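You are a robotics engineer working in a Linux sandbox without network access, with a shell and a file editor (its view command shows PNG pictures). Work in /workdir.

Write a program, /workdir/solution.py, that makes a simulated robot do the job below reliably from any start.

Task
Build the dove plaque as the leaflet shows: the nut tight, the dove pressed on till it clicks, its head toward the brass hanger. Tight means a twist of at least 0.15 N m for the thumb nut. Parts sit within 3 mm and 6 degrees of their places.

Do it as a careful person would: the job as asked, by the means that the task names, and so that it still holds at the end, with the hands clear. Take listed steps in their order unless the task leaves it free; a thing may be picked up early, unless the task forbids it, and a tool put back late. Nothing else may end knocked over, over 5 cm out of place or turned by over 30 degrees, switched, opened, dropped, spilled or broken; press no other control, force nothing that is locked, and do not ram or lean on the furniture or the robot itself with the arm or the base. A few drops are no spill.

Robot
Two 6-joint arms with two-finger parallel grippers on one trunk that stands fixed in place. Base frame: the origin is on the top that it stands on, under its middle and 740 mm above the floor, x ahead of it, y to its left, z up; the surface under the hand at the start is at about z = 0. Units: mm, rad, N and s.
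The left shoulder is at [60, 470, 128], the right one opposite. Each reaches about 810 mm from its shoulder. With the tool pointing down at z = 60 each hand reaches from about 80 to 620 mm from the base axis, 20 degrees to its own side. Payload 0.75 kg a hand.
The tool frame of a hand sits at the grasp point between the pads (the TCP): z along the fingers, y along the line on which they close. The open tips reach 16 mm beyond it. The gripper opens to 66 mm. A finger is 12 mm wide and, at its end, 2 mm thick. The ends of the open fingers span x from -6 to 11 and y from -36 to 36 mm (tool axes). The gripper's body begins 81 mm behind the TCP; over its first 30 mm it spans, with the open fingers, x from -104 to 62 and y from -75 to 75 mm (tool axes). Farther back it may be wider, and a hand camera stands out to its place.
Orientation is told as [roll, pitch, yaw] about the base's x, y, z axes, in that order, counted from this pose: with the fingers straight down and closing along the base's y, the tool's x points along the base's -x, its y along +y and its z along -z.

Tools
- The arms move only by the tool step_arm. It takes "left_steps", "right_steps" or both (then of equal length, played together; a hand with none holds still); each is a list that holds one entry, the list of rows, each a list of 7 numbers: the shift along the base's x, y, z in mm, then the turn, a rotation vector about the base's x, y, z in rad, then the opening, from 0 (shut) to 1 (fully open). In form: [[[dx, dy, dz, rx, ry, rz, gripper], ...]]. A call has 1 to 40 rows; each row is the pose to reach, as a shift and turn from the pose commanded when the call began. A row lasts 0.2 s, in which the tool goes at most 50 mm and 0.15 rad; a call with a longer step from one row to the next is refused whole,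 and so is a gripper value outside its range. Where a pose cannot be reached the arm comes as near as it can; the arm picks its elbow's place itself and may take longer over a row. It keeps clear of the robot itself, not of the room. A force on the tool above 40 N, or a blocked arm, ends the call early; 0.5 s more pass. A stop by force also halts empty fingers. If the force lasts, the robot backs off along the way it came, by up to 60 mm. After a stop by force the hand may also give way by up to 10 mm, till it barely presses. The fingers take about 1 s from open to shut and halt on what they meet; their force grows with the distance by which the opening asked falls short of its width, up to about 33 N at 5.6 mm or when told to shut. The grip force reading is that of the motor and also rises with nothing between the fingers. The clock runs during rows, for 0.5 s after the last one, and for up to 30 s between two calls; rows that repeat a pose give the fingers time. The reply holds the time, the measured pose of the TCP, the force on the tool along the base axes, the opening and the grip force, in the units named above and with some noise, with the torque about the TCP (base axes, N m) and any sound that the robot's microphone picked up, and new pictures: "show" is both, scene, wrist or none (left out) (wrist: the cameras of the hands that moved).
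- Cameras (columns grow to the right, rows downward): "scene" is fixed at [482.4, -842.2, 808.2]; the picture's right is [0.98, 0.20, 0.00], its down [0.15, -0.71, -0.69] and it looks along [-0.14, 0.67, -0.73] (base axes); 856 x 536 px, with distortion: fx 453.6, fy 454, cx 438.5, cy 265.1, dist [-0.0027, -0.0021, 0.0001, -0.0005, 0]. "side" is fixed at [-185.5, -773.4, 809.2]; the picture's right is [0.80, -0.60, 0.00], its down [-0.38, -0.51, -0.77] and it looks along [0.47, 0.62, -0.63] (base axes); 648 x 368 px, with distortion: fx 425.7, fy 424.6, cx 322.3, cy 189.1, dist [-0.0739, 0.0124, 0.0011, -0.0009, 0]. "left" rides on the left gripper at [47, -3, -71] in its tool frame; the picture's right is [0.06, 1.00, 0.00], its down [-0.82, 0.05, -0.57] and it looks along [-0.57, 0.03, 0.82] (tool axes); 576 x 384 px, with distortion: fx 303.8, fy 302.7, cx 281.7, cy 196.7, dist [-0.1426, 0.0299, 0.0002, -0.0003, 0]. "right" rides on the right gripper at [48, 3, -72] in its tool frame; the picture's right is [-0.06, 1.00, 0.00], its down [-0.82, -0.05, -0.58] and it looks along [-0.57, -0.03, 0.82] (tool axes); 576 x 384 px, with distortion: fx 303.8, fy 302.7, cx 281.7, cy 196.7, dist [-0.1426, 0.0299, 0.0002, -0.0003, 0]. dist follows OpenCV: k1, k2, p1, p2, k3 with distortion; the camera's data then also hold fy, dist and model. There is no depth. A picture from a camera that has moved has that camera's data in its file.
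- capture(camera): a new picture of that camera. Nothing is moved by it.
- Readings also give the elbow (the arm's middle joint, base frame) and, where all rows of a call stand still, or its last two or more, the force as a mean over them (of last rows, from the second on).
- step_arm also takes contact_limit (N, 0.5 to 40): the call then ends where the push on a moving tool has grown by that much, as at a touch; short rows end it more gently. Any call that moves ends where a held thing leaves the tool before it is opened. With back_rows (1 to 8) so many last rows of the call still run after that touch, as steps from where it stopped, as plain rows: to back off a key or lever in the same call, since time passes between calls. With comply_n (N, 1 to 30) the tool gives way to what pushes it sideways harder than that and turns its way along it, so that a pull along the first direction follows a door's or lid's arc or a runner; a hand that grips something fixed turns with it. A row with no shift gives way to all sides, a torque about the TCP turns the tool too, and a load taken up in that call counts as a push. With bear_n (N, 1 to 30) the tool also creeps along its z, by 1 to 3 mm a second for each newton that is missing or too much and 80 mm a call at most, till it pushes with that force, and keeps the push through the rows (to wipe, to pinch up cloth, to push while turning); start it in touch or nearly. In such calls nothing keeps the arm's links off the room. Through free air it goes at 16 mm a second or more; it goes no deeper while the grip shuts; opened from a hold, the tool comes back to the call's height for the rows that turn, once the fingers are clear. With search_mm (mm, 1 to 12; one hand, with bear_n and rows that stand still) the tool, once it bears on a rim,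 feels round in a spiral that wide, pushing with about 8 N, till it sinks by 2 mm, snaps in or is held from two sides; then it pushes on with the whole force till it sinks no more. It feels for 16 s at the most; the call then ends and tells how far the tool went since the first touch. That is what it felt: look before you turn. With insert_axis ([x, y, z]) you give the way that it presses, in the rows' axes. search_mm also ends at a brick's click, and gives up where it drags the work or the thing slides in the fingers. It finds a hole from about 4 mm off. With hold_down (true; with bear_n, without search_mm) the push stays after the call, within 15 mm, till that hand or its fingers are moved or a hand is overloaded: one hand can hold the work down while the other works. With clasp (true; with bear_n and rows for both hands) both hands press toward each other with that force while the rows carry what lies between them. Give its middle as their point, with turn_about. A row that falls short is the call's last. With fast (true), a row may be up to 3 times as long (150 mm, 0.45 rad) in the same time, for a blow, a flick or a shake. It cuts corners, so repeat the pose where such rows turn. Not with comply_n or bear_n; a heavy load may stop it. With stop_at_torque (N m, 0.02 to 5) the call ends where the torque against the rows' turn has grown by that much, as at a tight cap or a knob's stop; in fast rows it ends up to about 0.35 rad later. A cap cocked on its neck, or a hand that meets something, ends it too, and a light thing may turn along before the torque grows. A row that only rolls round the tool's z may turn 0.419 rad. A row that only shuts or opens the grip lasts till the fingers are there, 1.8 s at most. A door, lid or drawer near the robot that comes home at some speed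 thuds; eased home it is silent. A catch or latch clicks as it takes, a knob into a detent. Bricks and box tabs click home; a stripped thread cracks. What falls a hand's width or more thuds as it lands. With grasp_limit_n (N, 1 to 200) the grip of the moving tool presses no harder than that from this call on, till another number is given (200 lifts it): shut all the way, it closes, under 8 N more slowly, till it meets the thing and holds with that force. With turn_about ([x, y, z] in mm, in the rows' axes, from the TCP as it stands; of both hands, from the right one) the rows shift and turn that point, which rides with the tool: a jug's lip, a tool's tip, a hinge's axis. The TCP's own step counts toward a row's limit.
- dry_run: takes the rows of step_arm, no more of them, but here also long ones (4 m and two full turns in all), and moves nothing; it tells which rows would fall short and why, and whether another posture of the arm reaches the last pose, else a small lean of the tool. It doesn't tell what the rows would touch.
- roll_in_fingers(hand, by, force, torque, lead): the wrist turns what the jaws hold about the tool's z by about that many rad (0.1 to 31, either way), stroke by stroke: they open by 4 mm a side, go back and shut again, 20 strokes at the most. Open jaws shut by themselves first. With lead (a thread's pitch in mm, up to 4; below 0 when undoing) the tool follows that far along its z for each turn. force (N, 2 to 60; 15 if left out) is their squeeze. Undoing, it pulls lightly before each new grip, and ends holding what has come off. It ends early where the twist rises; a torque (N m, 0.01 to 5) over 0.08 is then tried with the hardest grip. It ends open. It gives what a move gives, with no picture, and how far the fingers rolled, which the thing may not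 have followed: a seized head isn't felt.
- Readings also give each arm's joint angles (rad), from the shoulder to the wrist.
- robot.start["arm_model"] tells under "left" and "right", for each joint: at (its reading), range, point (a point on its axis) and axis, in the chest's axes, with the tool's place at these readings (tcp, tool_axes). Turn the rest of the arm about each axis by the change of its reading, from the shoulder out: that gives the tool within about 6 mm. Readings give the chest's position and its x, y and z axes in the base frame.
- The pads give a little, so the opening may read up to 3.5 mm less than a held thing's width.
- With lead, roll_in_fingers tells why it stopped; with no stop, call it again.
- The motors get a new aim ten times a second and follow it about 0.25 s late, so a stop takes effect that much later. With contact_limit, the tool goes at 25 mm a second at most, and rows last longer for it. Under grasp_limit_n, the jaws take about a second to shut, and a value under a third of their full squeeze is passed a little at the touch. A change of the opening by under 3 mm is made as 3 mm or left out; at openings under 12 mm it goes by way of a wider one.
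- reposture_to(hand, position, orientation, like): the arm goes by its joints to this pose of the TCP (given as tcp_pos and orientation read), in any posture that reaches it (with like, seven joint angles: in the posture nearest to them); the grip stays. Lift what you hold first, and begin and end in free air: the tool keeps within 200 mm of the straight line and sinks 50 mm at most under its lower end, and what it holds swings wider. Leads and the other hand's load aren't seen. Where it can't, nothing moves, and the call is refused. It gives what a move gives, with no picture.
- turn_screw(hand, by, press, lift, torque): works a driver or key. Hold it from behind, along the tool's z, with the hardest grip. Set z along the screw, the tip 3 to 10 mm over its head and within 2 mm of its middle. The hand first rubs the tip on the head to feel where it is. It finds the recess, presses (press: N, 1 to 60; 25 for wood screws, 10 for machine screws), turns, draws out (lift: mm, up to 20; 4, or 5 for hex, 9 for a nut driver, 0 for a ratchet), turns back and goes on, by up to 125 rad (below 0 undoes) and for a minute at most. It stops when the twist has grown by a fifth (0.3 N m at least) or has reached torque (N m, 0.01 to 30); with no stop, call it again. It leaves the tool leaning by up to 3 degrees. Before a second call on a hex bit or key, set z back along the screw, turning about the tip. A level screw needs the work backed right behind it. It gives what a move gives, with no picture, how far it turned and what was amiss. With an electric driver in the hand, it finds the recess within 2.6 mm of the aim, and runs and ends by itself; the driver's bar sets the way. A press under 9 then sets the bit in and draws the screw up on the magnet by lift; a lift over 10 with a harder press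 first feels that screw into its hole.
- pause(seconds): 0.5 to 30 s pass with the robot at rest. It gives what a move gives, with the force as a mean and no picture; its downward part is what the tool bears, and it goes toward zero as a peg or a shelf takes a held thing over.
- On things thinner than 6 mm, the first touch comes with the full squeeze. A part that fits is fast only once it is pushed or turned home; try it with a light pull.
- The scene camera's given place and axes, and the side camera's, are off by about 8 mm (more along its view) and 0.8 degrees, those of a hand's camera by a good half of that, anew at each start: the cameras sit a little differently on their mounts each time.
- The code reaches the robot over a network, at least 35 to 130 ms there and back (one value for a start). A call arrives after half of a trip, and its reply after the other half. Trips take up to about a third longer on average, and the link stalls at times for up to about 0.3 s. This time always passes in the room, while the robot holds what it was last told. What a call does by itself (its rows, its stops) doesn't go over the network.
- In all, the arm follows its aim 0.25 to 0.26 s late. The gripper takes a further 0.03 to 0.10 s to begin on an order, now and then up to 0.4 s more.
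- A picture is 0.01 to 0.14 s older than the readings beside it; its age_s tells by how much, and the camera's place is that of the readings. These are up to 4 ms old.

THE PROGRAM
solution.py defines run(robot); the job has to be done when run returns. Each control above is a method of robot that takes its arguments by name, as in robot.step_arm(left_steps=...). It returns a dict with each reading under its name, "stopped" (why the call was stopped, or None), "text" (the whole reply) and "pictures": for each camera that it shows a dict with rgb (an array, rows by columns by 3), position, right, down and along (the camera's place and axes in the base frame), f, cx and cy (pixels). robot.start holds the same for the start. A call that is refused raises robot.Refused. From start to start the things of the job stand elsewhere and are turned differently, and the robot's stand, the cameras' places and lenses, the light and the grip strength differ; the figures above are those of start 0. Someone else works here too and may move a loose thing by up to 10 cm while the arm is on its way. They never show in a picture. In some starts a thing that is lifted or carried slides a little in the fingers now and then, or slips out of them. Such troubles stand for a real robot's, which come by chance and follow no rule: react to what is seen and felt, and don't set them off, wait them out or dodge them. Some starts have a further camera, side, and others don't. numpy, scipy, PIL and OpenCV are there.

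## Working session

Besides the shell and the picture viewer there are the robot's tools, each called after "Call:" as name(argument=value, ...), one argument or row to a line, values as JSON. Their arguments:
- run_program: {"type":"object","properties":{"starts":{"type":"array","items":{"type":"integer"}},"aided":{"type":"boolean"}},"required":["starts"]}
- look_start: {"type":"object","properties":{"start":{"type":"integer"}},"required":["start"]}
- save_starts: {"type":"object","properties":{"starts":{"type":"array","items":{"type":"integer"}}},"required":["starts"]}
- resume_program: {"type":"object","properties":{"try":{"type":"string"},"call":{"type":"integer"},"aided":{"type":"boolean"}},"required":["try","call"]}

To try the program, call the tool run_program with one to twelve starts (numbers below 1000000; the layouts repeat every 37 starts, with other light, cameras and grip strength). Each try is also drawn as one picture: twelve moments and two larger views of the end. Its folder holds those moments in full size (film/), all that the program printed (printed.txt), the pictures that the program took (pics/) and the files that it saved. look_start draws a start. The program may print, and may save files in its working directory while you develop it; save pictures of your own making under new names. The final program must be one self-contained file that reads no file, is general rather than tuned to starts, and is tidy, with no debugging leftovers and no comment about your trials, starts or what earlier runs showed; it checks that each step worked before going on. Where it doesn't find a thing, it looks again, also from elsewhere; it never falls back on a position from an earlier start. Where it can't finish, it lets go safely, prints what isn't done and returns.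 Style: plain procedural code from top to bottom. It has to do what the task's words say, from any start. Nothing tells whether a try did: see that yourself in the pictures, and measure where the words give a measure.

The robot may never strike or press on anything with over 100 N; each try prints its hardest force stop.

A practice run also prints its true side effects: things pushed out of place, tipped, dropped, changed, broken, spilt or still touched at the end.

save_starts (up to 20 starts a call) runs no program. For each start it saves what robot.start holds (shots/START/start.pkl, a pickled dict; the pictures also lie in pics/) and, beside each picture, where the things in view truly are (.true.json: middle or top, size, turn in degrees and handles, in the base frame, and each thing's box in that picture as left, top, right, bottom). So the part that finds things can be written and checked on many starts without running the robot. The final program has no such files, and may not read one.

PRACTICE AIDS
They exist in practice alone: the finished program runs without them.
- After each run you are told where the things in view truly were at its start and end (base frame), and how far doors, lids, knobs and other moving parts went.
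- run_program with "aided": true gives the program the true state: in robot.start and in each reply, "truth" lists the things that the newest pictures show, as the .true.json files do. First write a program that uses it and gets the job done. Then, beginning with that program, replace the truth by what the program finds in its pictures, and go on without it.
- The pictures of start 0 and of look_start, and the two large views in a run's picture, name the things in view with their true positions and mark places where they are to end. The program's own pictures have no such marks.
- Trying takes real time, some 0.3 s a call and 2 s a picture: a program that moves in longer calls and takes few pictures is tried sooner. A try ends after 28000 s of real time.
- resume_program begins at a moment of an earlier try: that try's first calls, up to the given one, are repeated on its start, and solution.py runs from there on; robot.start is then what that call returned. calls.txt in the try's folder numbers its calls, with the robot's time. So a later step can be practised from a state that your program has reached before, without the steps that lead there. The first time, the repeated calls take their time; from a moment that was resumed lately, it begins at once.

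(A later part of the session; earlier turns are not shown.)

View /workdir/tmp/m_scene1.png

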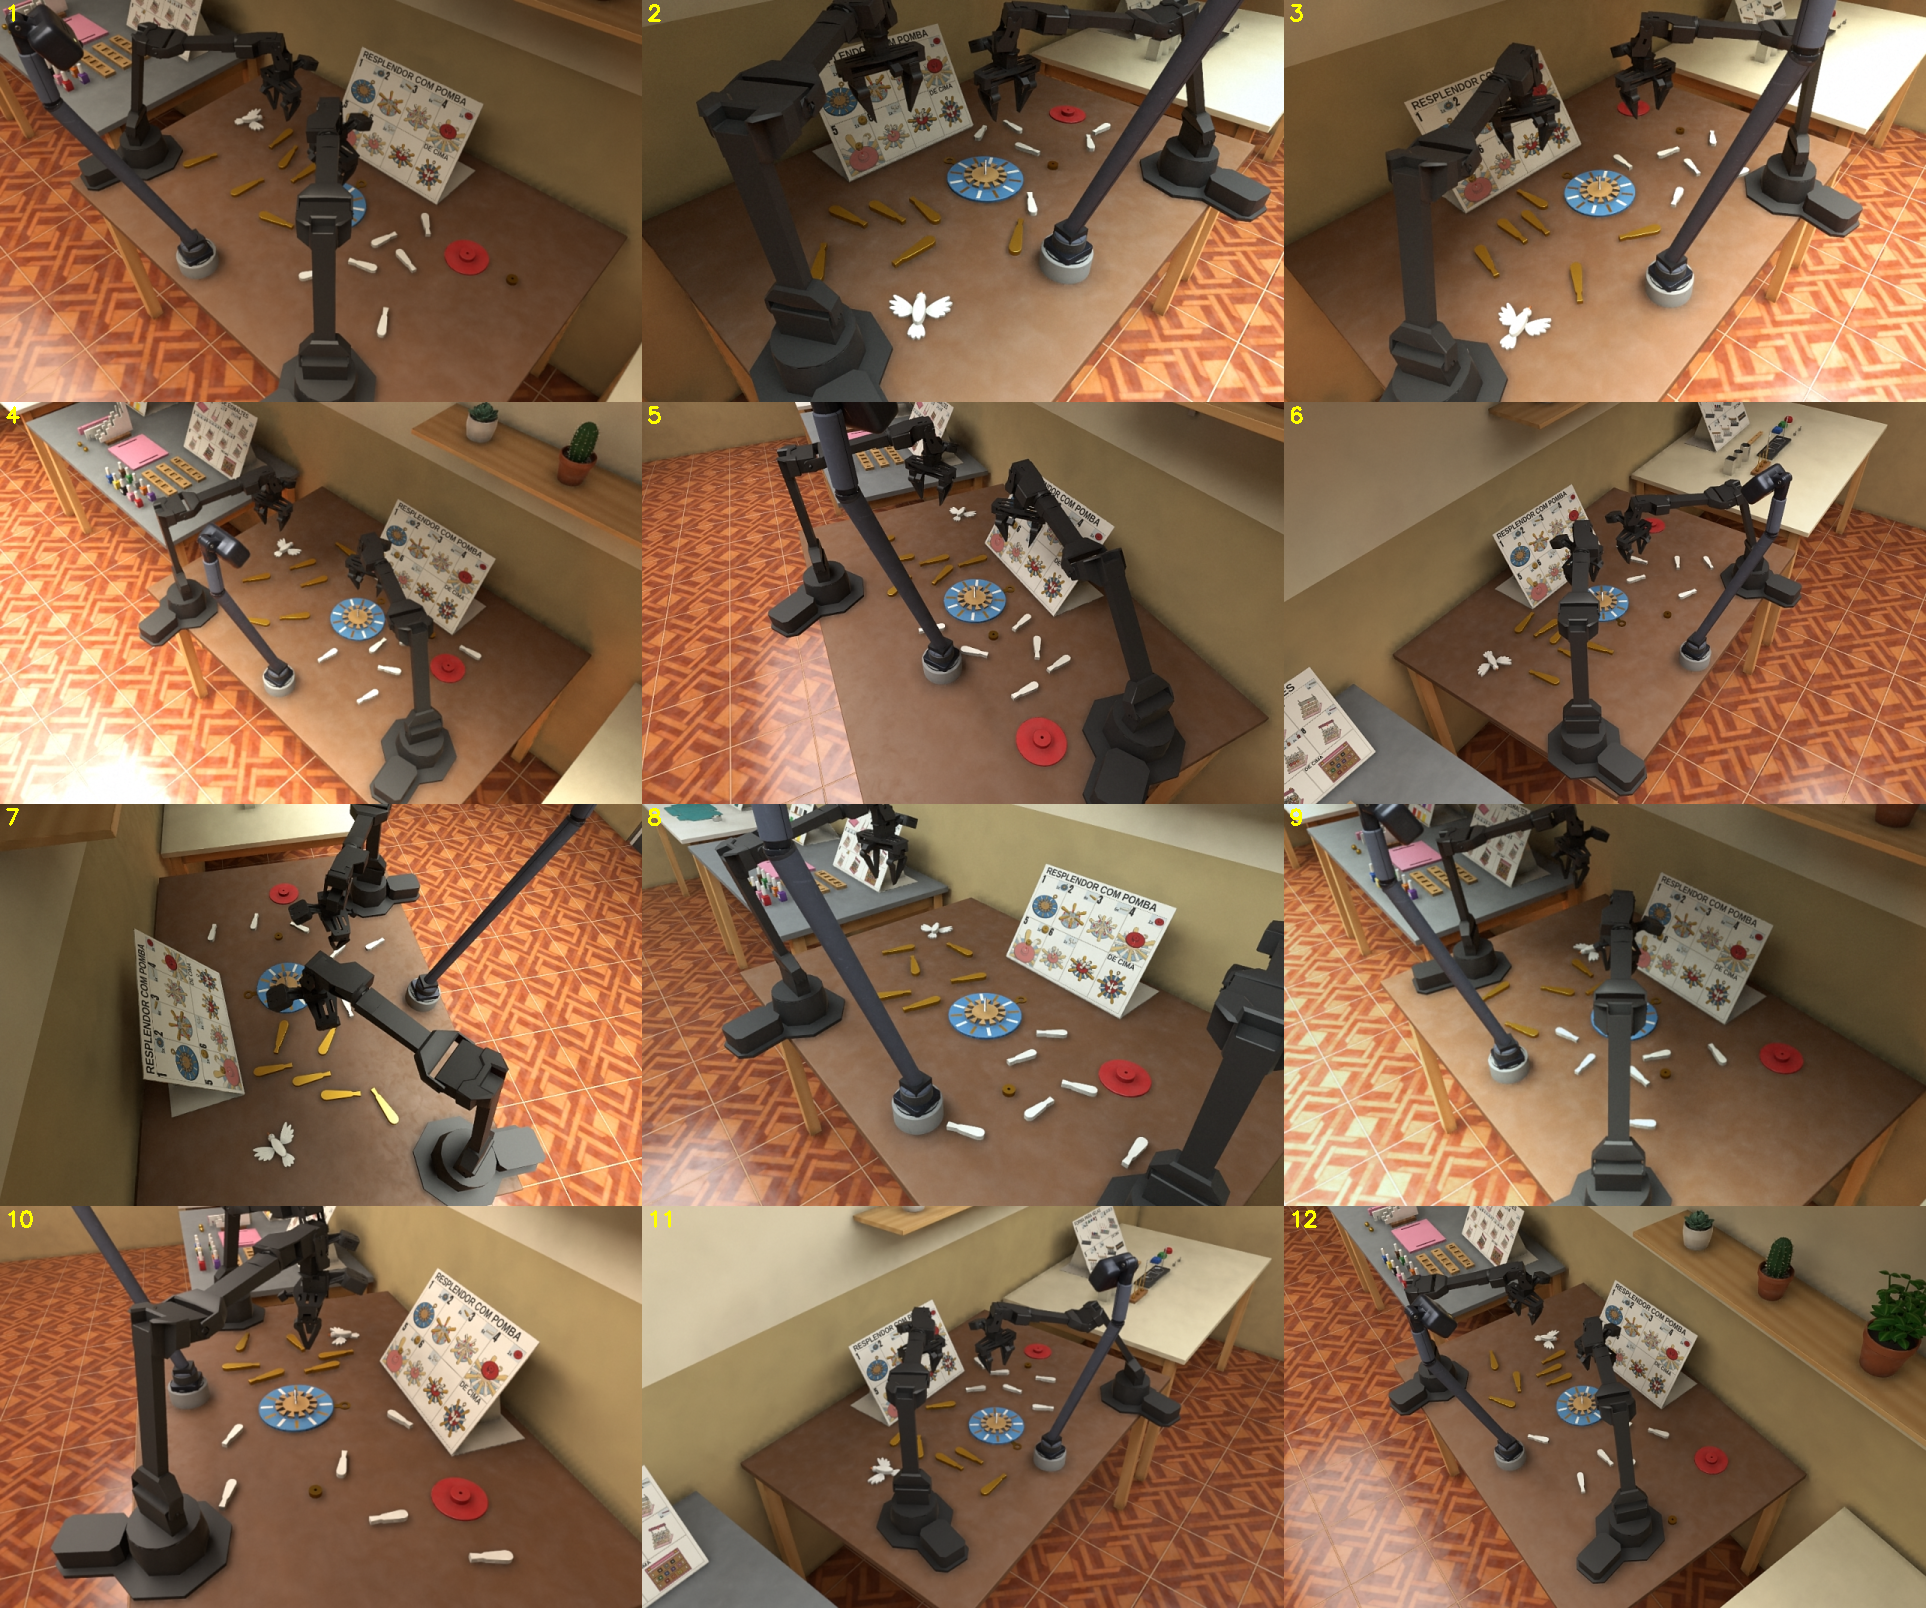

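View /workdir/tmp/m_right1.png

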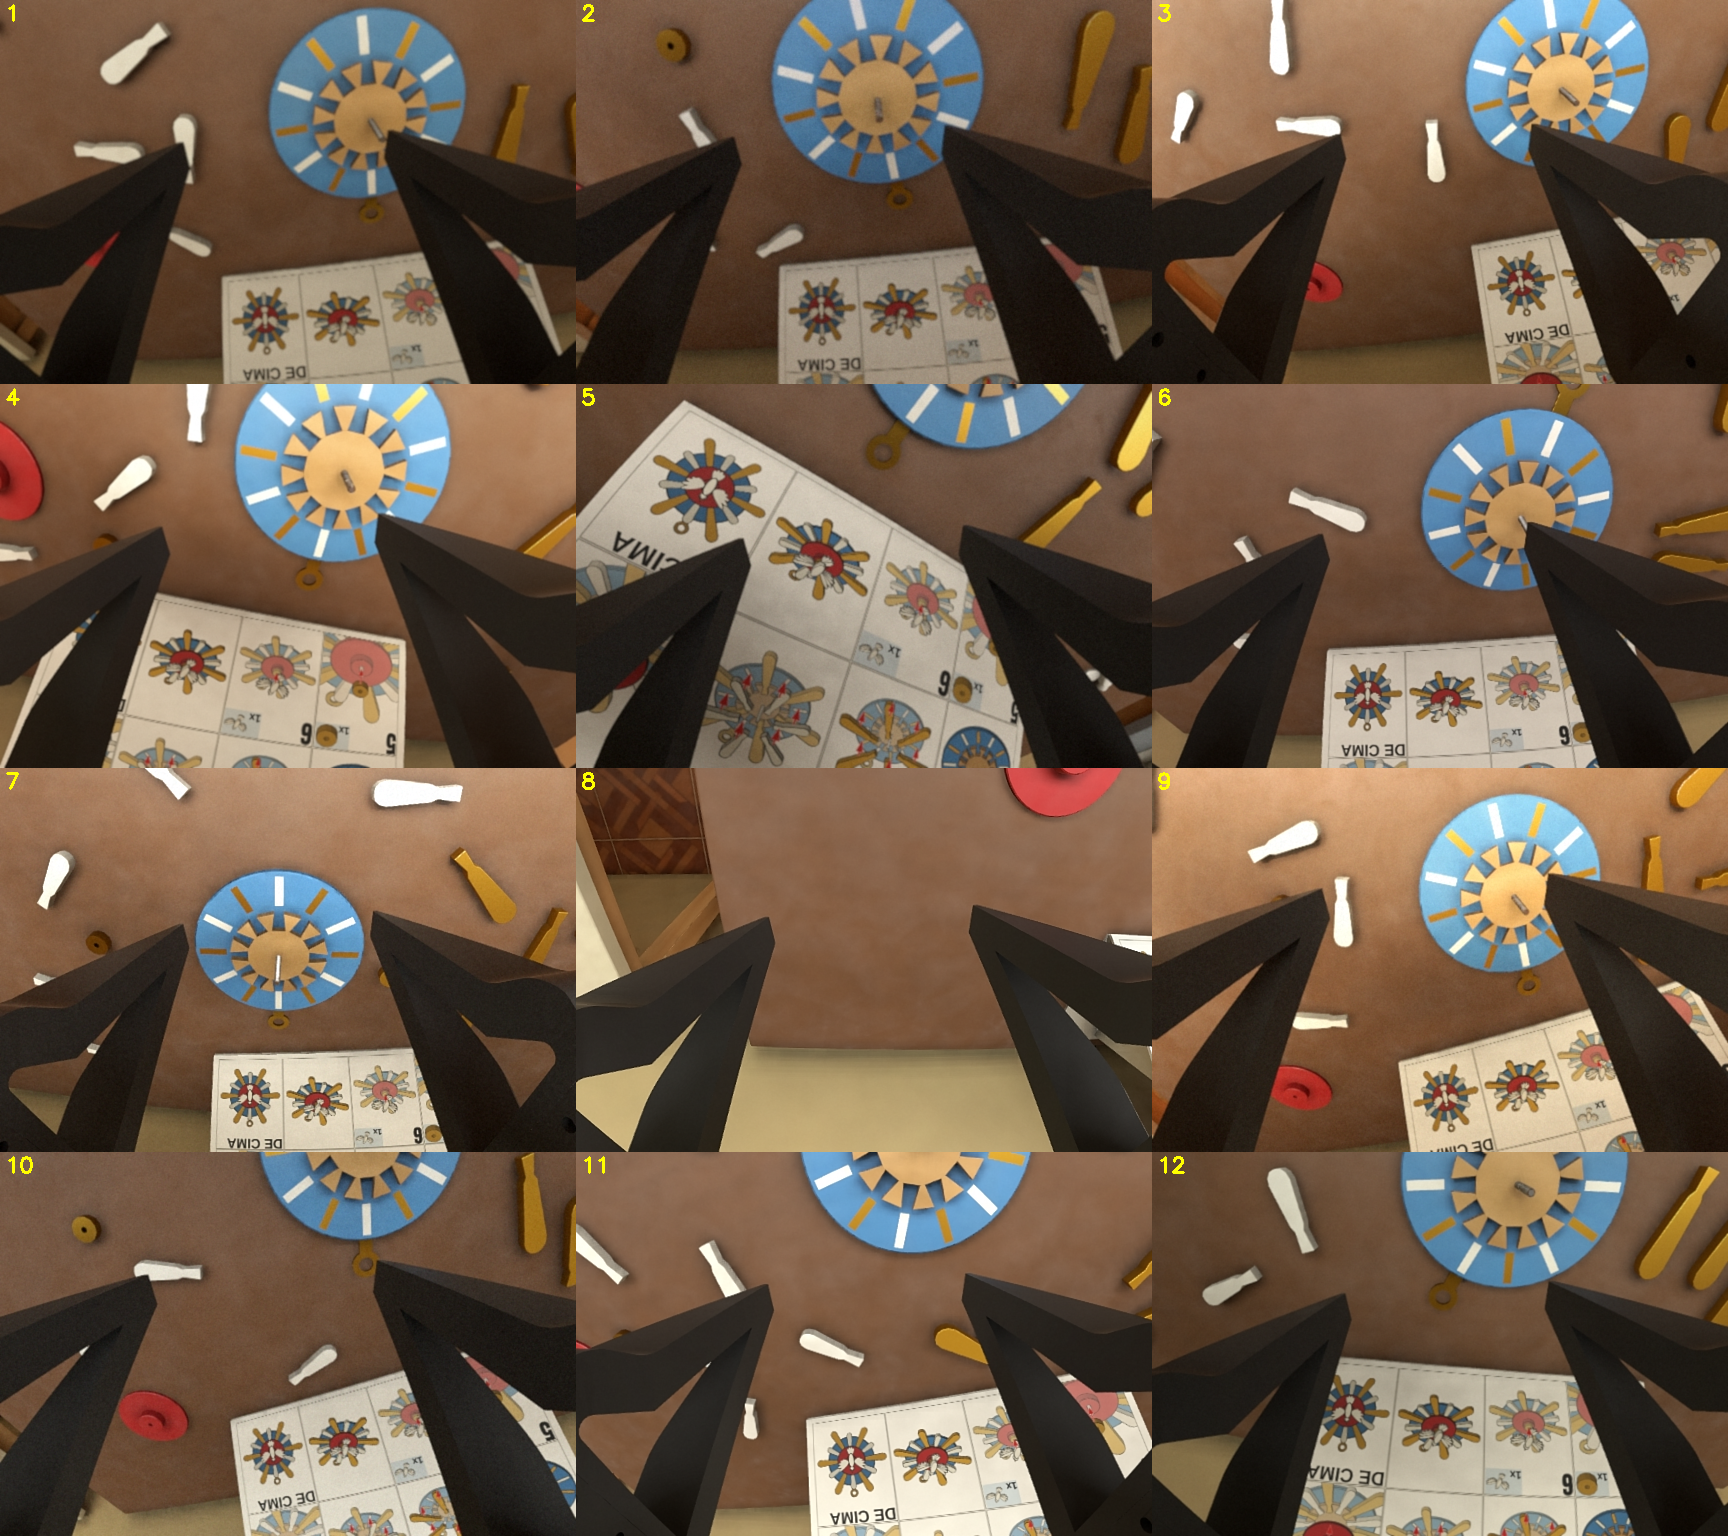

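```bash
cd /workdir; cat > tmp/head.py <<'E'
import numpy as np, cv2, pickle, time
from scipy.spatial.transform import Rotation as Rot
R0=np.diag([-1.,1,-1])
def ori2R(o): return Rot.from_euler('xyz',o).as_matrix()@R0
class G: pass
S=G()
def init(robot):
    S.robot=robot; S.last=robot.start; S.log=[]
    S.cmd={h:[np.array(robot.start[h+'_tcp_pos'],float),ori2R(robot.start[h+'_orientation']),1.0] for h in('left','right')}
def pose(h): return np.array(S.last[h+'_tcp_pos'],float),ori2R(S.last[h+'_orientation'])
def move(h,p=None,R=None,g=None,step=40,hold=0,show='none',**kw):
    p0,Rc,g0=S.cmd[h]
    p=p0 if p is None else np.array(p,float); R=Rc if R is None else R; g=g0 if g is None else g
    d=p-p0; rv=Rot.from_matrix(R@Rc.T).as_rotvec()
    n=max(1,int(np.ceil(max(np.linalg.norm(d)/step,np.linalg.norm(rv)/0.13))))
    rows=[[*(d*min(i,n)/n),*(rv*min(i,n)/n),g] for i in range(1,n+1+hold)]
    r=S.robot.step_arm(**{h+'_steps':[[[float(v) for v in x] for x in rows]]},show=show,**kw)
    S.cmd[h]=[p,R,g]; S.last=r
    pp,RR=pose(h)
    print(h,'cmd',np.round(p,1),'err',np.round(pp-p,1),np.round(np.degrees(Rot.from_matrix(RR@R.T).as_rotvec()),2),'F',r[h+'_contact_force'],'gap',r[h+'_finger_gap'],r['stopped'],'t',r['clock'])
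    return r
def snap(h,tag):
    r=S.robot.capture(camera=h)
    S.log.append((tag,h,r,dict((k,v) for k,v in S.last.items() if k!='pictures')))
    return r
def dump(): pickle.dump(S.log,open('log.pkl','wb'))
def truth(name): 
    return [t for t in S.robot.start['truth'] if t['name']==name]
E
cat tmp/head.py > solution.py; cat >> solution.py <<'E'
def run(robot):
    init(robot)
    print(robot.start.keys()); print(str(robot.start['truth'])[:600])
    r=move('right',[420,-60,200],ori2R([0,-0.5,0]),hold=2); print(r['text']); print(r.keys())
    r=snap('right','leaf1'); print(r['text'], r.keys())
    move('right',[480,-60,200],ori2R([0,-0.7,0]),hold=2); snap('right','leaf2')
    move('right',[480,30,200],ori2R([0,-0.7,0]),hold=2); snap('right','leaf3')
    move('right',[480,100,200],ori2R([0,-0.7,0]),hold=2); snap('right','leaf3')
    move('right',[480,100,130],ori2R([0,-0.6,0]),hold=2); snap('right','leaf3')
    move('right',[480,0,130],ori2R([0,-0.6,0]),hold=2); snap('right','leaf3')
    move('right',[480,-60,130],ori2R([0,-0.6,0]),hold=2); snap('right','leaf3')
    move('right',[370,20,100],ori2R([0,0.5,0]),hold=2); snap('right','plate')
    move('right',[330,20,90],ori2R([0,0.0,0]),hold=2); snap('right','plate')
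    move('right',[300,20,40],ori2R([0,0.0,0]),hold=2); snap('right','plate')
    dump()
E
```

```text
(no output)
```

Call:
run_program(
  starts=[0],
  aided=true,
)

```text
start 0: the program ran to its end; ended at 17 s after 20 calls; force stops 0; side effects: none; picture: runs/003_start0/film.png
truly, at the start (base frame, mm): back plate middle [394.0, 15.0, 31.0], turned -100.0 degrees; long ray middle [169.0, 149.0, 6.0], turned -10.0 degrees; long ray middle [513.0, 484.0, 6.0], turned 20.0 degrees; long ray middle [170.0, 253.0, 6.0], turned -124.0 degrees; long ray middle [392.0, 180.0, 6.0], turned -164.0 degrees; long ray middle [365.0, 297.0, 6.0], turned 161.0 degrees; long ray middle [502.0, 340.0, 6.0], turned -115.0 degrees; short ray middle [336.0, -285.0, 6.0], turned -13.0 degrees; short ray middle [290.0, -160.0, 6.0], turned -61.0 degrees; short ray middle [195.0, -183.0, 6.0], turned -179.0 degrees; short ray middle [301.0, -358.0, 6.0], turned 112.0 degrees; short ray middle [542.0, -207.0, 6.0], turned -98.0 degrees; short ray middle [193.0, -372.0, 6.0], turned -4.0 degrees; clamp disc middle [362.0, -502.0, 9.0], turned -45.0 degrees; thumb nut middle [378.0, -224.0, 6.0], turned -165.0 degrees; wooden dove middle [346.0, 426.0, 9.0], turned -44.0 degrees
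truly, at the end (base frame, mm): back plate middle [306.0, 17.0, 31.0], turned -98.0 degrees; long ray middle [169.0, 149.0, 6.0], turned -10.0 degrees; long ray middle [513.0, 484.0, 6.0], turned 20.0 degrees; long ray middle [170.0, 253.0, 6.0], turned -124.0 degrees; long ray middle [392.0, 180.0, 6.0], turned -164.0 degrees; long ray middle [365.0, 297.0, 6.0], turned 161.0 degrees; long ray middle [502.0, 340.0, 6.0], turned -115.0 degrees; short ray middle [336.0, -285.0, 6.0], turned -13.0 degrees; short ray middle [290.0, -160.0, 6.0], turned -61.0 degrees; short ray middle [195.0, -183.0, 6.0], turned -179.0 degrees; short ray middle [301.0, -358.0, 6.0], turned 112.0 degrees; short ray middle [542.0, -207.0, 6.0], turned -98.0 degrees; short ray middle [193.0, -372.0, 6.0], turned -4.0 degrees; clamp disc middle [362.0, -502.0, 9.0], turned -45.0 degrees; thumb nut middle [378.0, -224.0, 6.0], turned -165.0 degrees; wooden dove middle [346.0, 426.0, 9.0], turned -44.0 degrees
0. -60. 200.] err [-4.8  1.   7.7] [0.6  0.23 0.73] F [0.5, 3.0, 4.7] gap 65.9 None t 1.8
clock: 1.8
left_tcp_pos: [309.3, 282.3, 311.7]
left_orientation: [0.007, 0.005, 0.0]
left_contact_force: [-2.1, 1.6, -4.8]
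left_mean force: [-2.28, 2.25, -4.46]
left_moment: [-0.26, -0.23, 0.0]
left_finger_gap: 65.9
left_gripper_force: 0.0
left_joint angles: [0.646, -0.117, 0.0, 1.422, -0.002, 1.845, 0.644]
left_elbow: [79.1, 454.9, 433.1]
right_tcp_pos: [415.2, -59.0, 207.7]
right_orientation: [0.012, -0.496, 0.007]
right_contact_force: [0.5, 3.0, 4.7]
right_mean force: [2.18, 4.41, 5.46]
right_moment: [-0.22, 0.29, -0.16]
right_finger_gap: 65.9
right_gripper_force: 0.0
right_joint angles: [1.004, 0.45, 0.0, 1.084, -0.415, 1.332, 1.035]
right_elbow: [159.0, -315.1, 372.2]
right joints allow a turn about the tool's z of: [1.92, -4.014]
chest position: [-0.1, -0.1, 128.0]
chest axes: [[1.0, 0.0, 0.0], [0.0, 1.0, 0.0], [0.0, 0.0, 1.0]]
dict_keys(['stopped', 'text', 'clock', 'left_tcp_pos', 'left_orientation', 'left_contact_force', 'left_mean force', 'left_moment', 'left_finger_gap', 'left_gripper_force', 'left_joint angles', 'left_elbow', 'right_tcp_pos', 'right_orientation', 'right_contact_force', 'right_mean force', 'right_moment', 'right_finger_gap', 'right_gripper_force', 'right_joint angles', 'right_elbow', "right joints allow a turn about the tool's z of", 'chest position', 'chest axes', 'truth', 'pictures'])
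taken dict_keys(['stopped', 'text', 'taken', 'truth', 'pictures'])
right cmd [480. -60. 200.] err [-6.3 -0.3 -0.2] [-0.09  0.4   0.9 ] F [-11.2, -16.4, -3.9] gap 65.9 None t 3.3
right cmd [480.  30. 200.] err [ -0.9 -18.    1.9] [ 0.   -0.    0.69] F [-5.6, -10.2, -1.0] gap 65.9 None t 4.6
right cmd [480. 100. 200.] err [ -0.8 -87.9   2.4] [0.13 0.   0.68] F [-4.6, -8.6, -0.5] gap 65.9 None t 5.5
right cmd [480. 100. 130.] err [ -5.8 -89.7 -22.7] [-1.59  1.29  0.73] F [17.3, 29.4, 2.8] gap 65.9 None t 7.1
right cmd [480.   0. 130.] err [ -1.4 -86.1 -14.1] [-0.87  1.48  0.63] F [13.0, 17.5, -0.8] gap 65.9 None t 8.8
right cmd [480. -60. 130.] err [ -3.  -86.  -11.6] [-0.53  1.37  0.45] F [12.3, 14.4, -1.5] gap 65.9 None t 10.3
right cmd [370.  20. 100.] err [ -3.1 -92.4   3.7] [ 0.55 -0.12 -0.42] F [-20.0, -19.0, -4.5] gap 65.9 None t 13.2
right cmd [330.  20.  90.] err [ -1.  -94.6 -10.3] [-0.92  1.09  0.01] F [11.1, 16.0, -0.4] gap 65.9 None t 15.1
right cmd [300.  20.  40.] err [ -0.4 -93.3  -3.8] [-0.29  0.52  0.  ] F [8.1, 11.6, 0.2] gap 65.9 None t 16.6
```

```bash
cd /workdir; ls runs/003_start0 runs/003_start0/pics runs/003_start0/film; cat runs/003_start0/calls.txt; head -c 1500 runs/003_start0/printed.txt
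```

```text
runs/003_start0:
calls.txt
film
film.png
log.pkl
pics
printed.txt
solution.py

runs/003_start0/film:
00_0s.png
01_0s.png
02_6s.png
03_6s.png
04_6s.png
05_6s.png
06_13s.png
07_13s.png
08_13s.png
09_13s.png
10_17s.png
11_17s.png

runs/003_start0/pics:
000_left.json
000_left.png
000_right.json
000_right.png
000_scene.json
000_scene.png
000_side.json
000_side.png
002_right.json
002_right.png
004_right.json
004_right.png
006_right.json
006_right.png
009_right.json
009_right.png
011_right.json
011_right.png
013_right.json
013_right.png
015_right.json
015_right.png
018_right.json
018_right.png
020_right.json
020_right.png
022_right.json
022_right.png
1 1.8 s step_arm
2 1.9 s capture
3 3.3 s step_arm
4 3.4 s capture
5 4.6 s step_arm
6 4.7 s capture
7 5.5 s step_arm
8 5.6 s capture
9 7.1 s step_arm
10 7.2 s capture
11 8.8 s step_arm
12 8.9 s capture
13 10.3 s step_arm
14 10.4 s capture
15 13.2 s step_arm
16 13.3 s capture
17 15.1 s step_arm
18 15.2 s capture
19 16.6 s step_arm
20 16.7 s capture
dict_keys(['stopped', 'text', 'clock', 'left_tcp_pos', 'left_orientation', 'left_contact_force', 'left_moment', 'left_finger_gap', 'left_gripper_force', 'left_joint angles', 'left_elbow', 'right_tcp_pos', 'right_orientation', 'right_contact_force', 'right_moment', 'right_finger_gap', 'right_gripper_force', 'right_joint angles', 'right_elbow', 'chest position', 'chest axes', 'truth', 'pictures', 'arm_model'])
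[{'name': 'back plate', 'centre': [394.0, 15.0, 31.0], 'size': [190.0, 234.0, 61.0], 'yaw': -100.0, 'tilt': 0, 'foot_top_z': [0.0, 61.0]}, {'name': 'long ray', 'centre': [169.0, 149.0, 6.0], 'size': [107.0, 27.0, 12.0], 'yaw': -10.0, 'tilt': 0, 'foot_top_z': [0.0, 12.0]}, {'name': 'long ray', 'centre': [513.0, 484.0, 6.0], 'size': [107.0, 27.0, 12.0], 'yaw': 20.0, 'tilt': 0, 'foot_top_z': [0.0, 12.0]}, {'name': 'long ray', 'centre': [170.0, 253.0, 6.0], 'size': [107.0, 27.0, 12.0], 'yaw': -124.0, 'tilt': 0, 'foot_top_z': [0.0, 12.0]}, {'name': 'long ray', 'centre': [392.0, 180.0, 6.0], 'size':
right cmd [420. -60. 200.] err [-4.8  1.   7.7] [0.6  0.23 0.73] F [0.5, 3.0, 4.7] gap 65.9 None t 1.8
clock: 1.8
left_tcp_pos: [309.3, 282.3, 311.7]
left_orientation: [0.007, 0.005, 0.0]
left_contact_force: [-2.1, 1.6, -4.8]
left_mean force: [-2.28, 2.25, -4.46]
left_moment: [-0.26, -0.23, 0.0]
left_finger_gap: 65.9
left_gripper_force: 0.0
left_joint angles: [0.646, -0.117, 0.0, 1.422, -0.002, 1.845, 0.644]
left_elbow: [79.1, 454.9, 433.1]
right_tcp_pos: [415.2, -59.0, 207.7]
right
```

View /workdir/runs/003_start0/film.png

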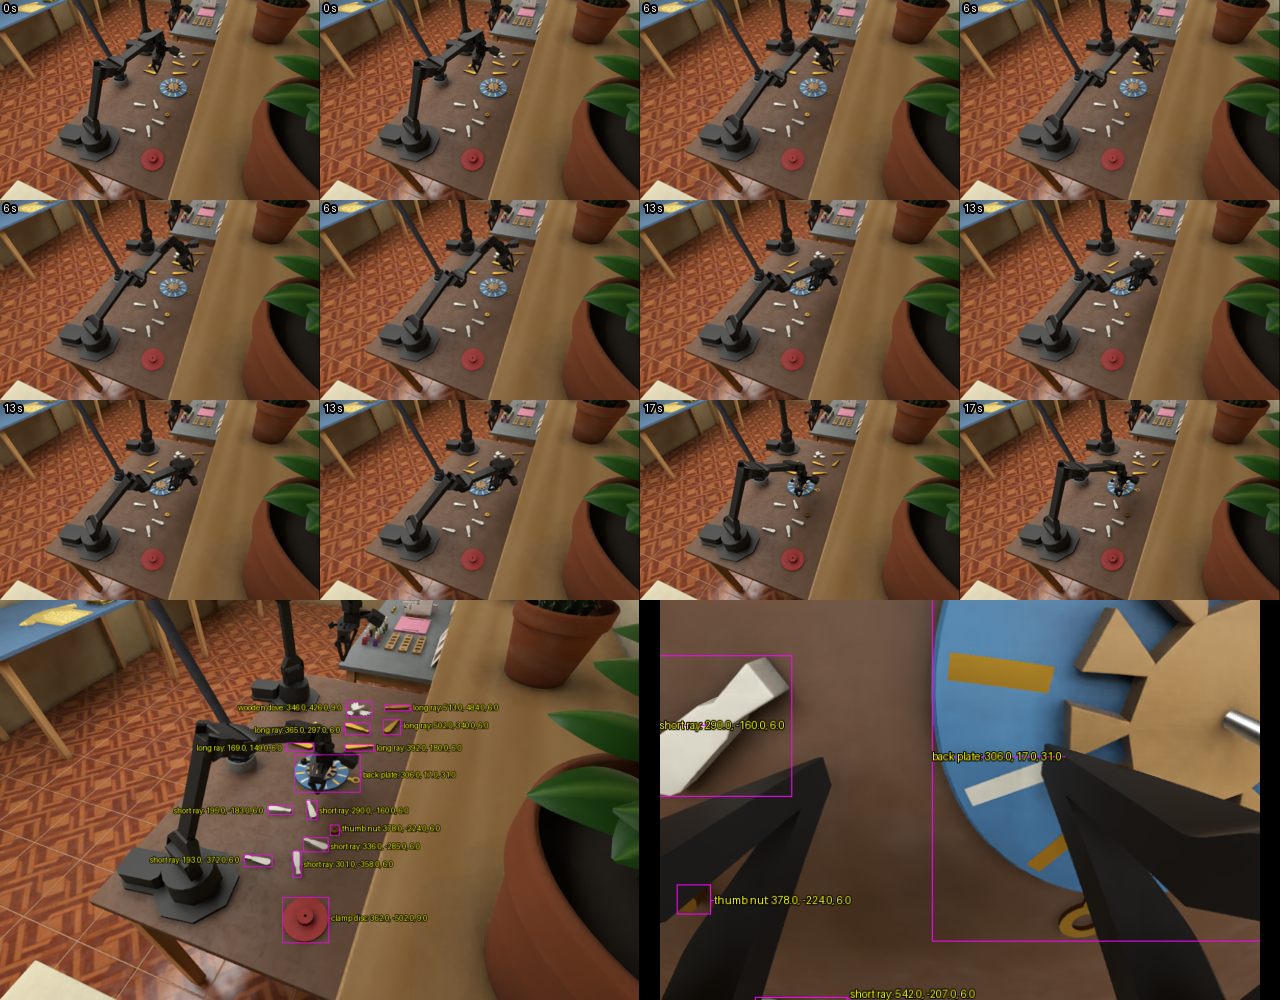

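```bash
cd /workdir; cat > tmp/mp.py <<'E'
import cv2,sys,numpy as np,glob
def mp(files,out,cols=2,sc=1.5,rot=False,labels=True):
    ims=[]
    for f in files:
        im=cv2.imread(f)
        if rot: im=im[::-1,::-1].copy()
        im=cv2.resize(im,None,fx=sc,fy=sc,interpolation=cv2.INTER_CUBIC if sc>1 else cv2.INTER_AREA)
        if labels: cv2.putText(im,f.split('/')[-1][:-4],(5,16),0,0.5,(0,255,255),1)
        ims.append(im)
    H=max(i.shape[0] for i in ims);W=max(i.shape[1] for i in ims)
    ims=[cv2.copyMakeBorder(i,0,H-i.shape[0],0,W-i.shape[1],0) for i in ims]
    while len(ims)%cols: ims.append(ims[0]*0)
    cv2.imwrite(out,np.vstack([np.hstack(ims[i:i+cols]) for i in range(0,len(ims),cols)]))
if __name__=='__main__':
    out,cols,sc,rot=sys.argv[1],int(sys.argv[2]),float(sys.argv[3]),int(sys.argv[4])
    mp(sys.argv[5:],out,cols,sc,rot)
E
P=runs/003_start0/pics; python3 tmp/mp.py tmp/a.png 2 1.6 1 $P/004_right.png $P/006_right.png $P/011_right.png $P/013_right.png
```

```text
(no output)
```

View /workdir/tmp/a.png

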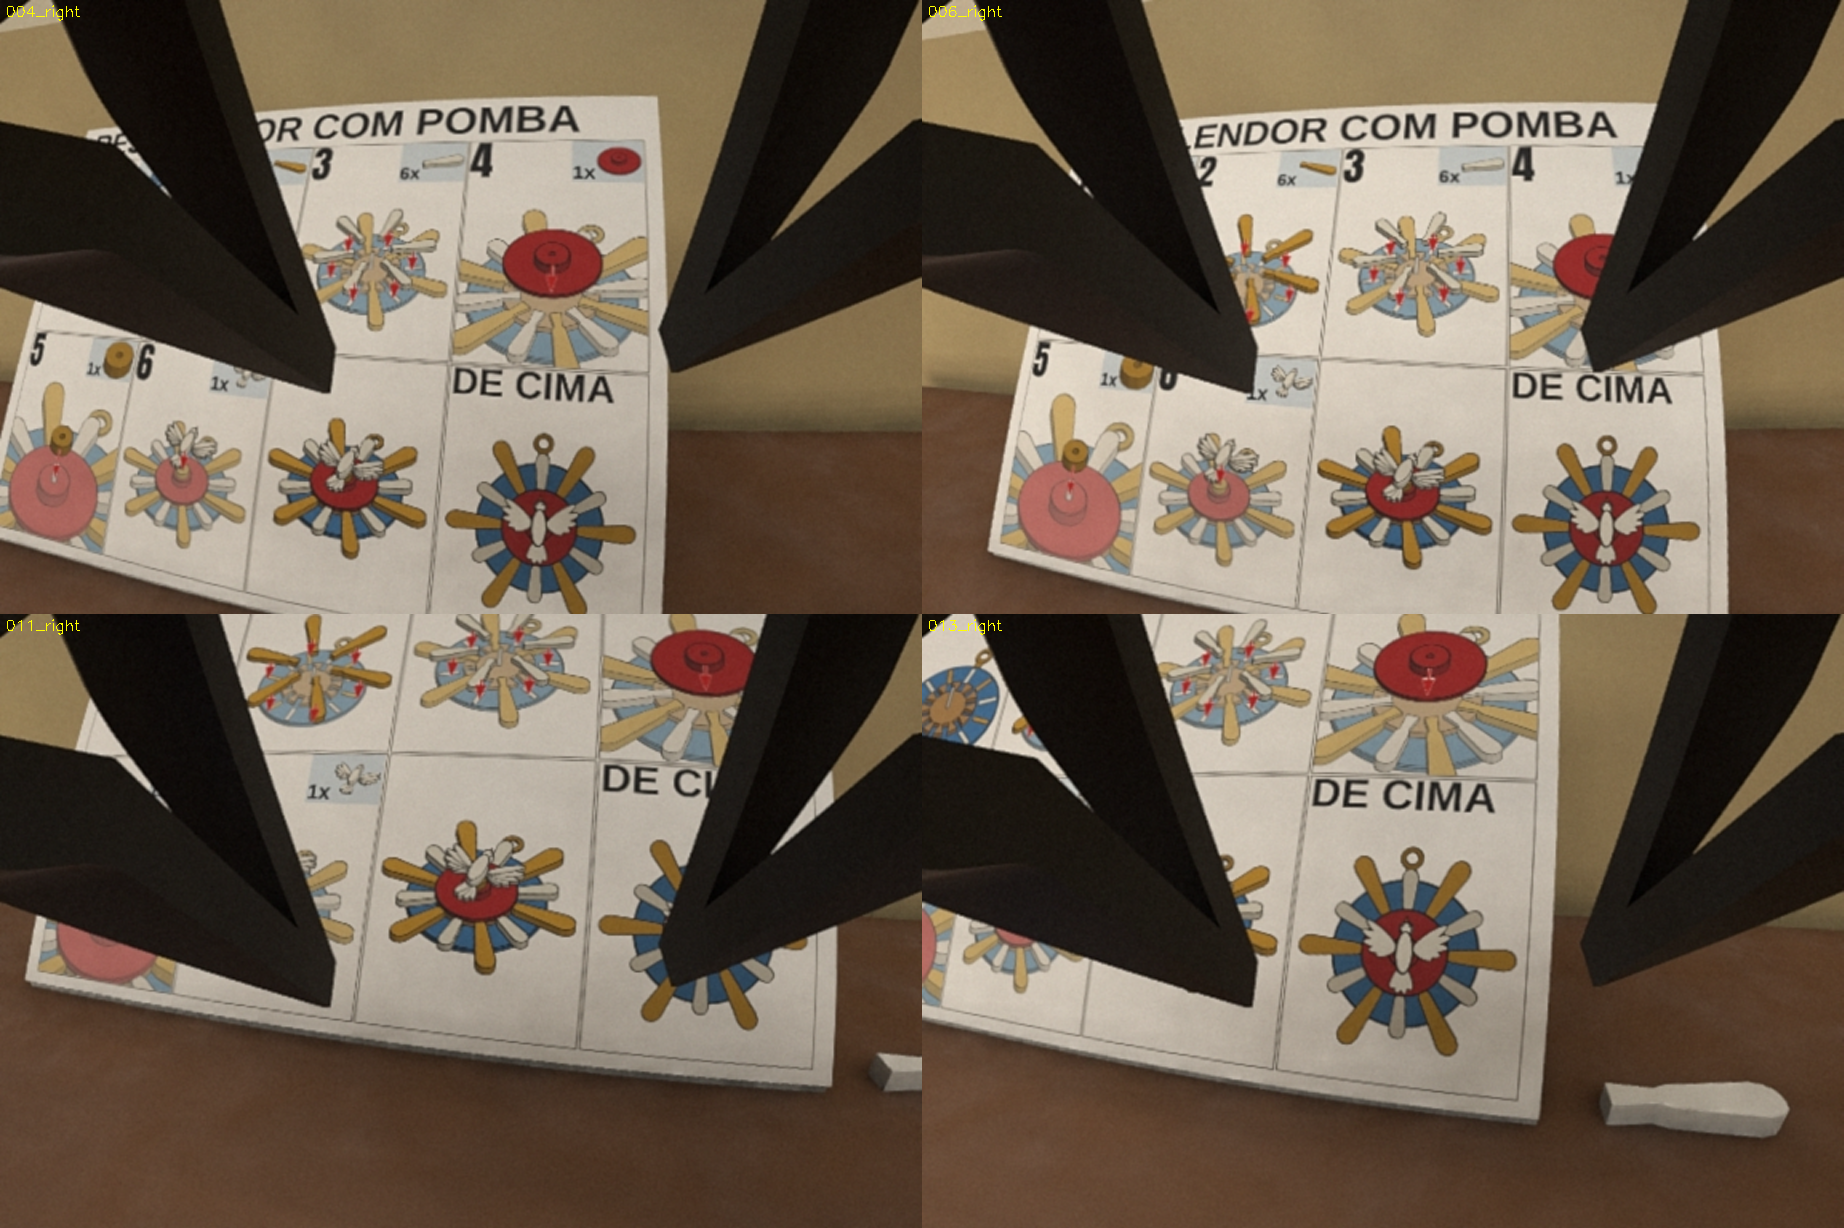

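```bash
cd /workdir; P=runs/003_start0/pics; python3 tmp/mp.py tmp/a.png 2 1.6 1 $P/015_right.png $P/018_right.png $P/020_right.png $P/022_right.png
```

```text
(no output)
```

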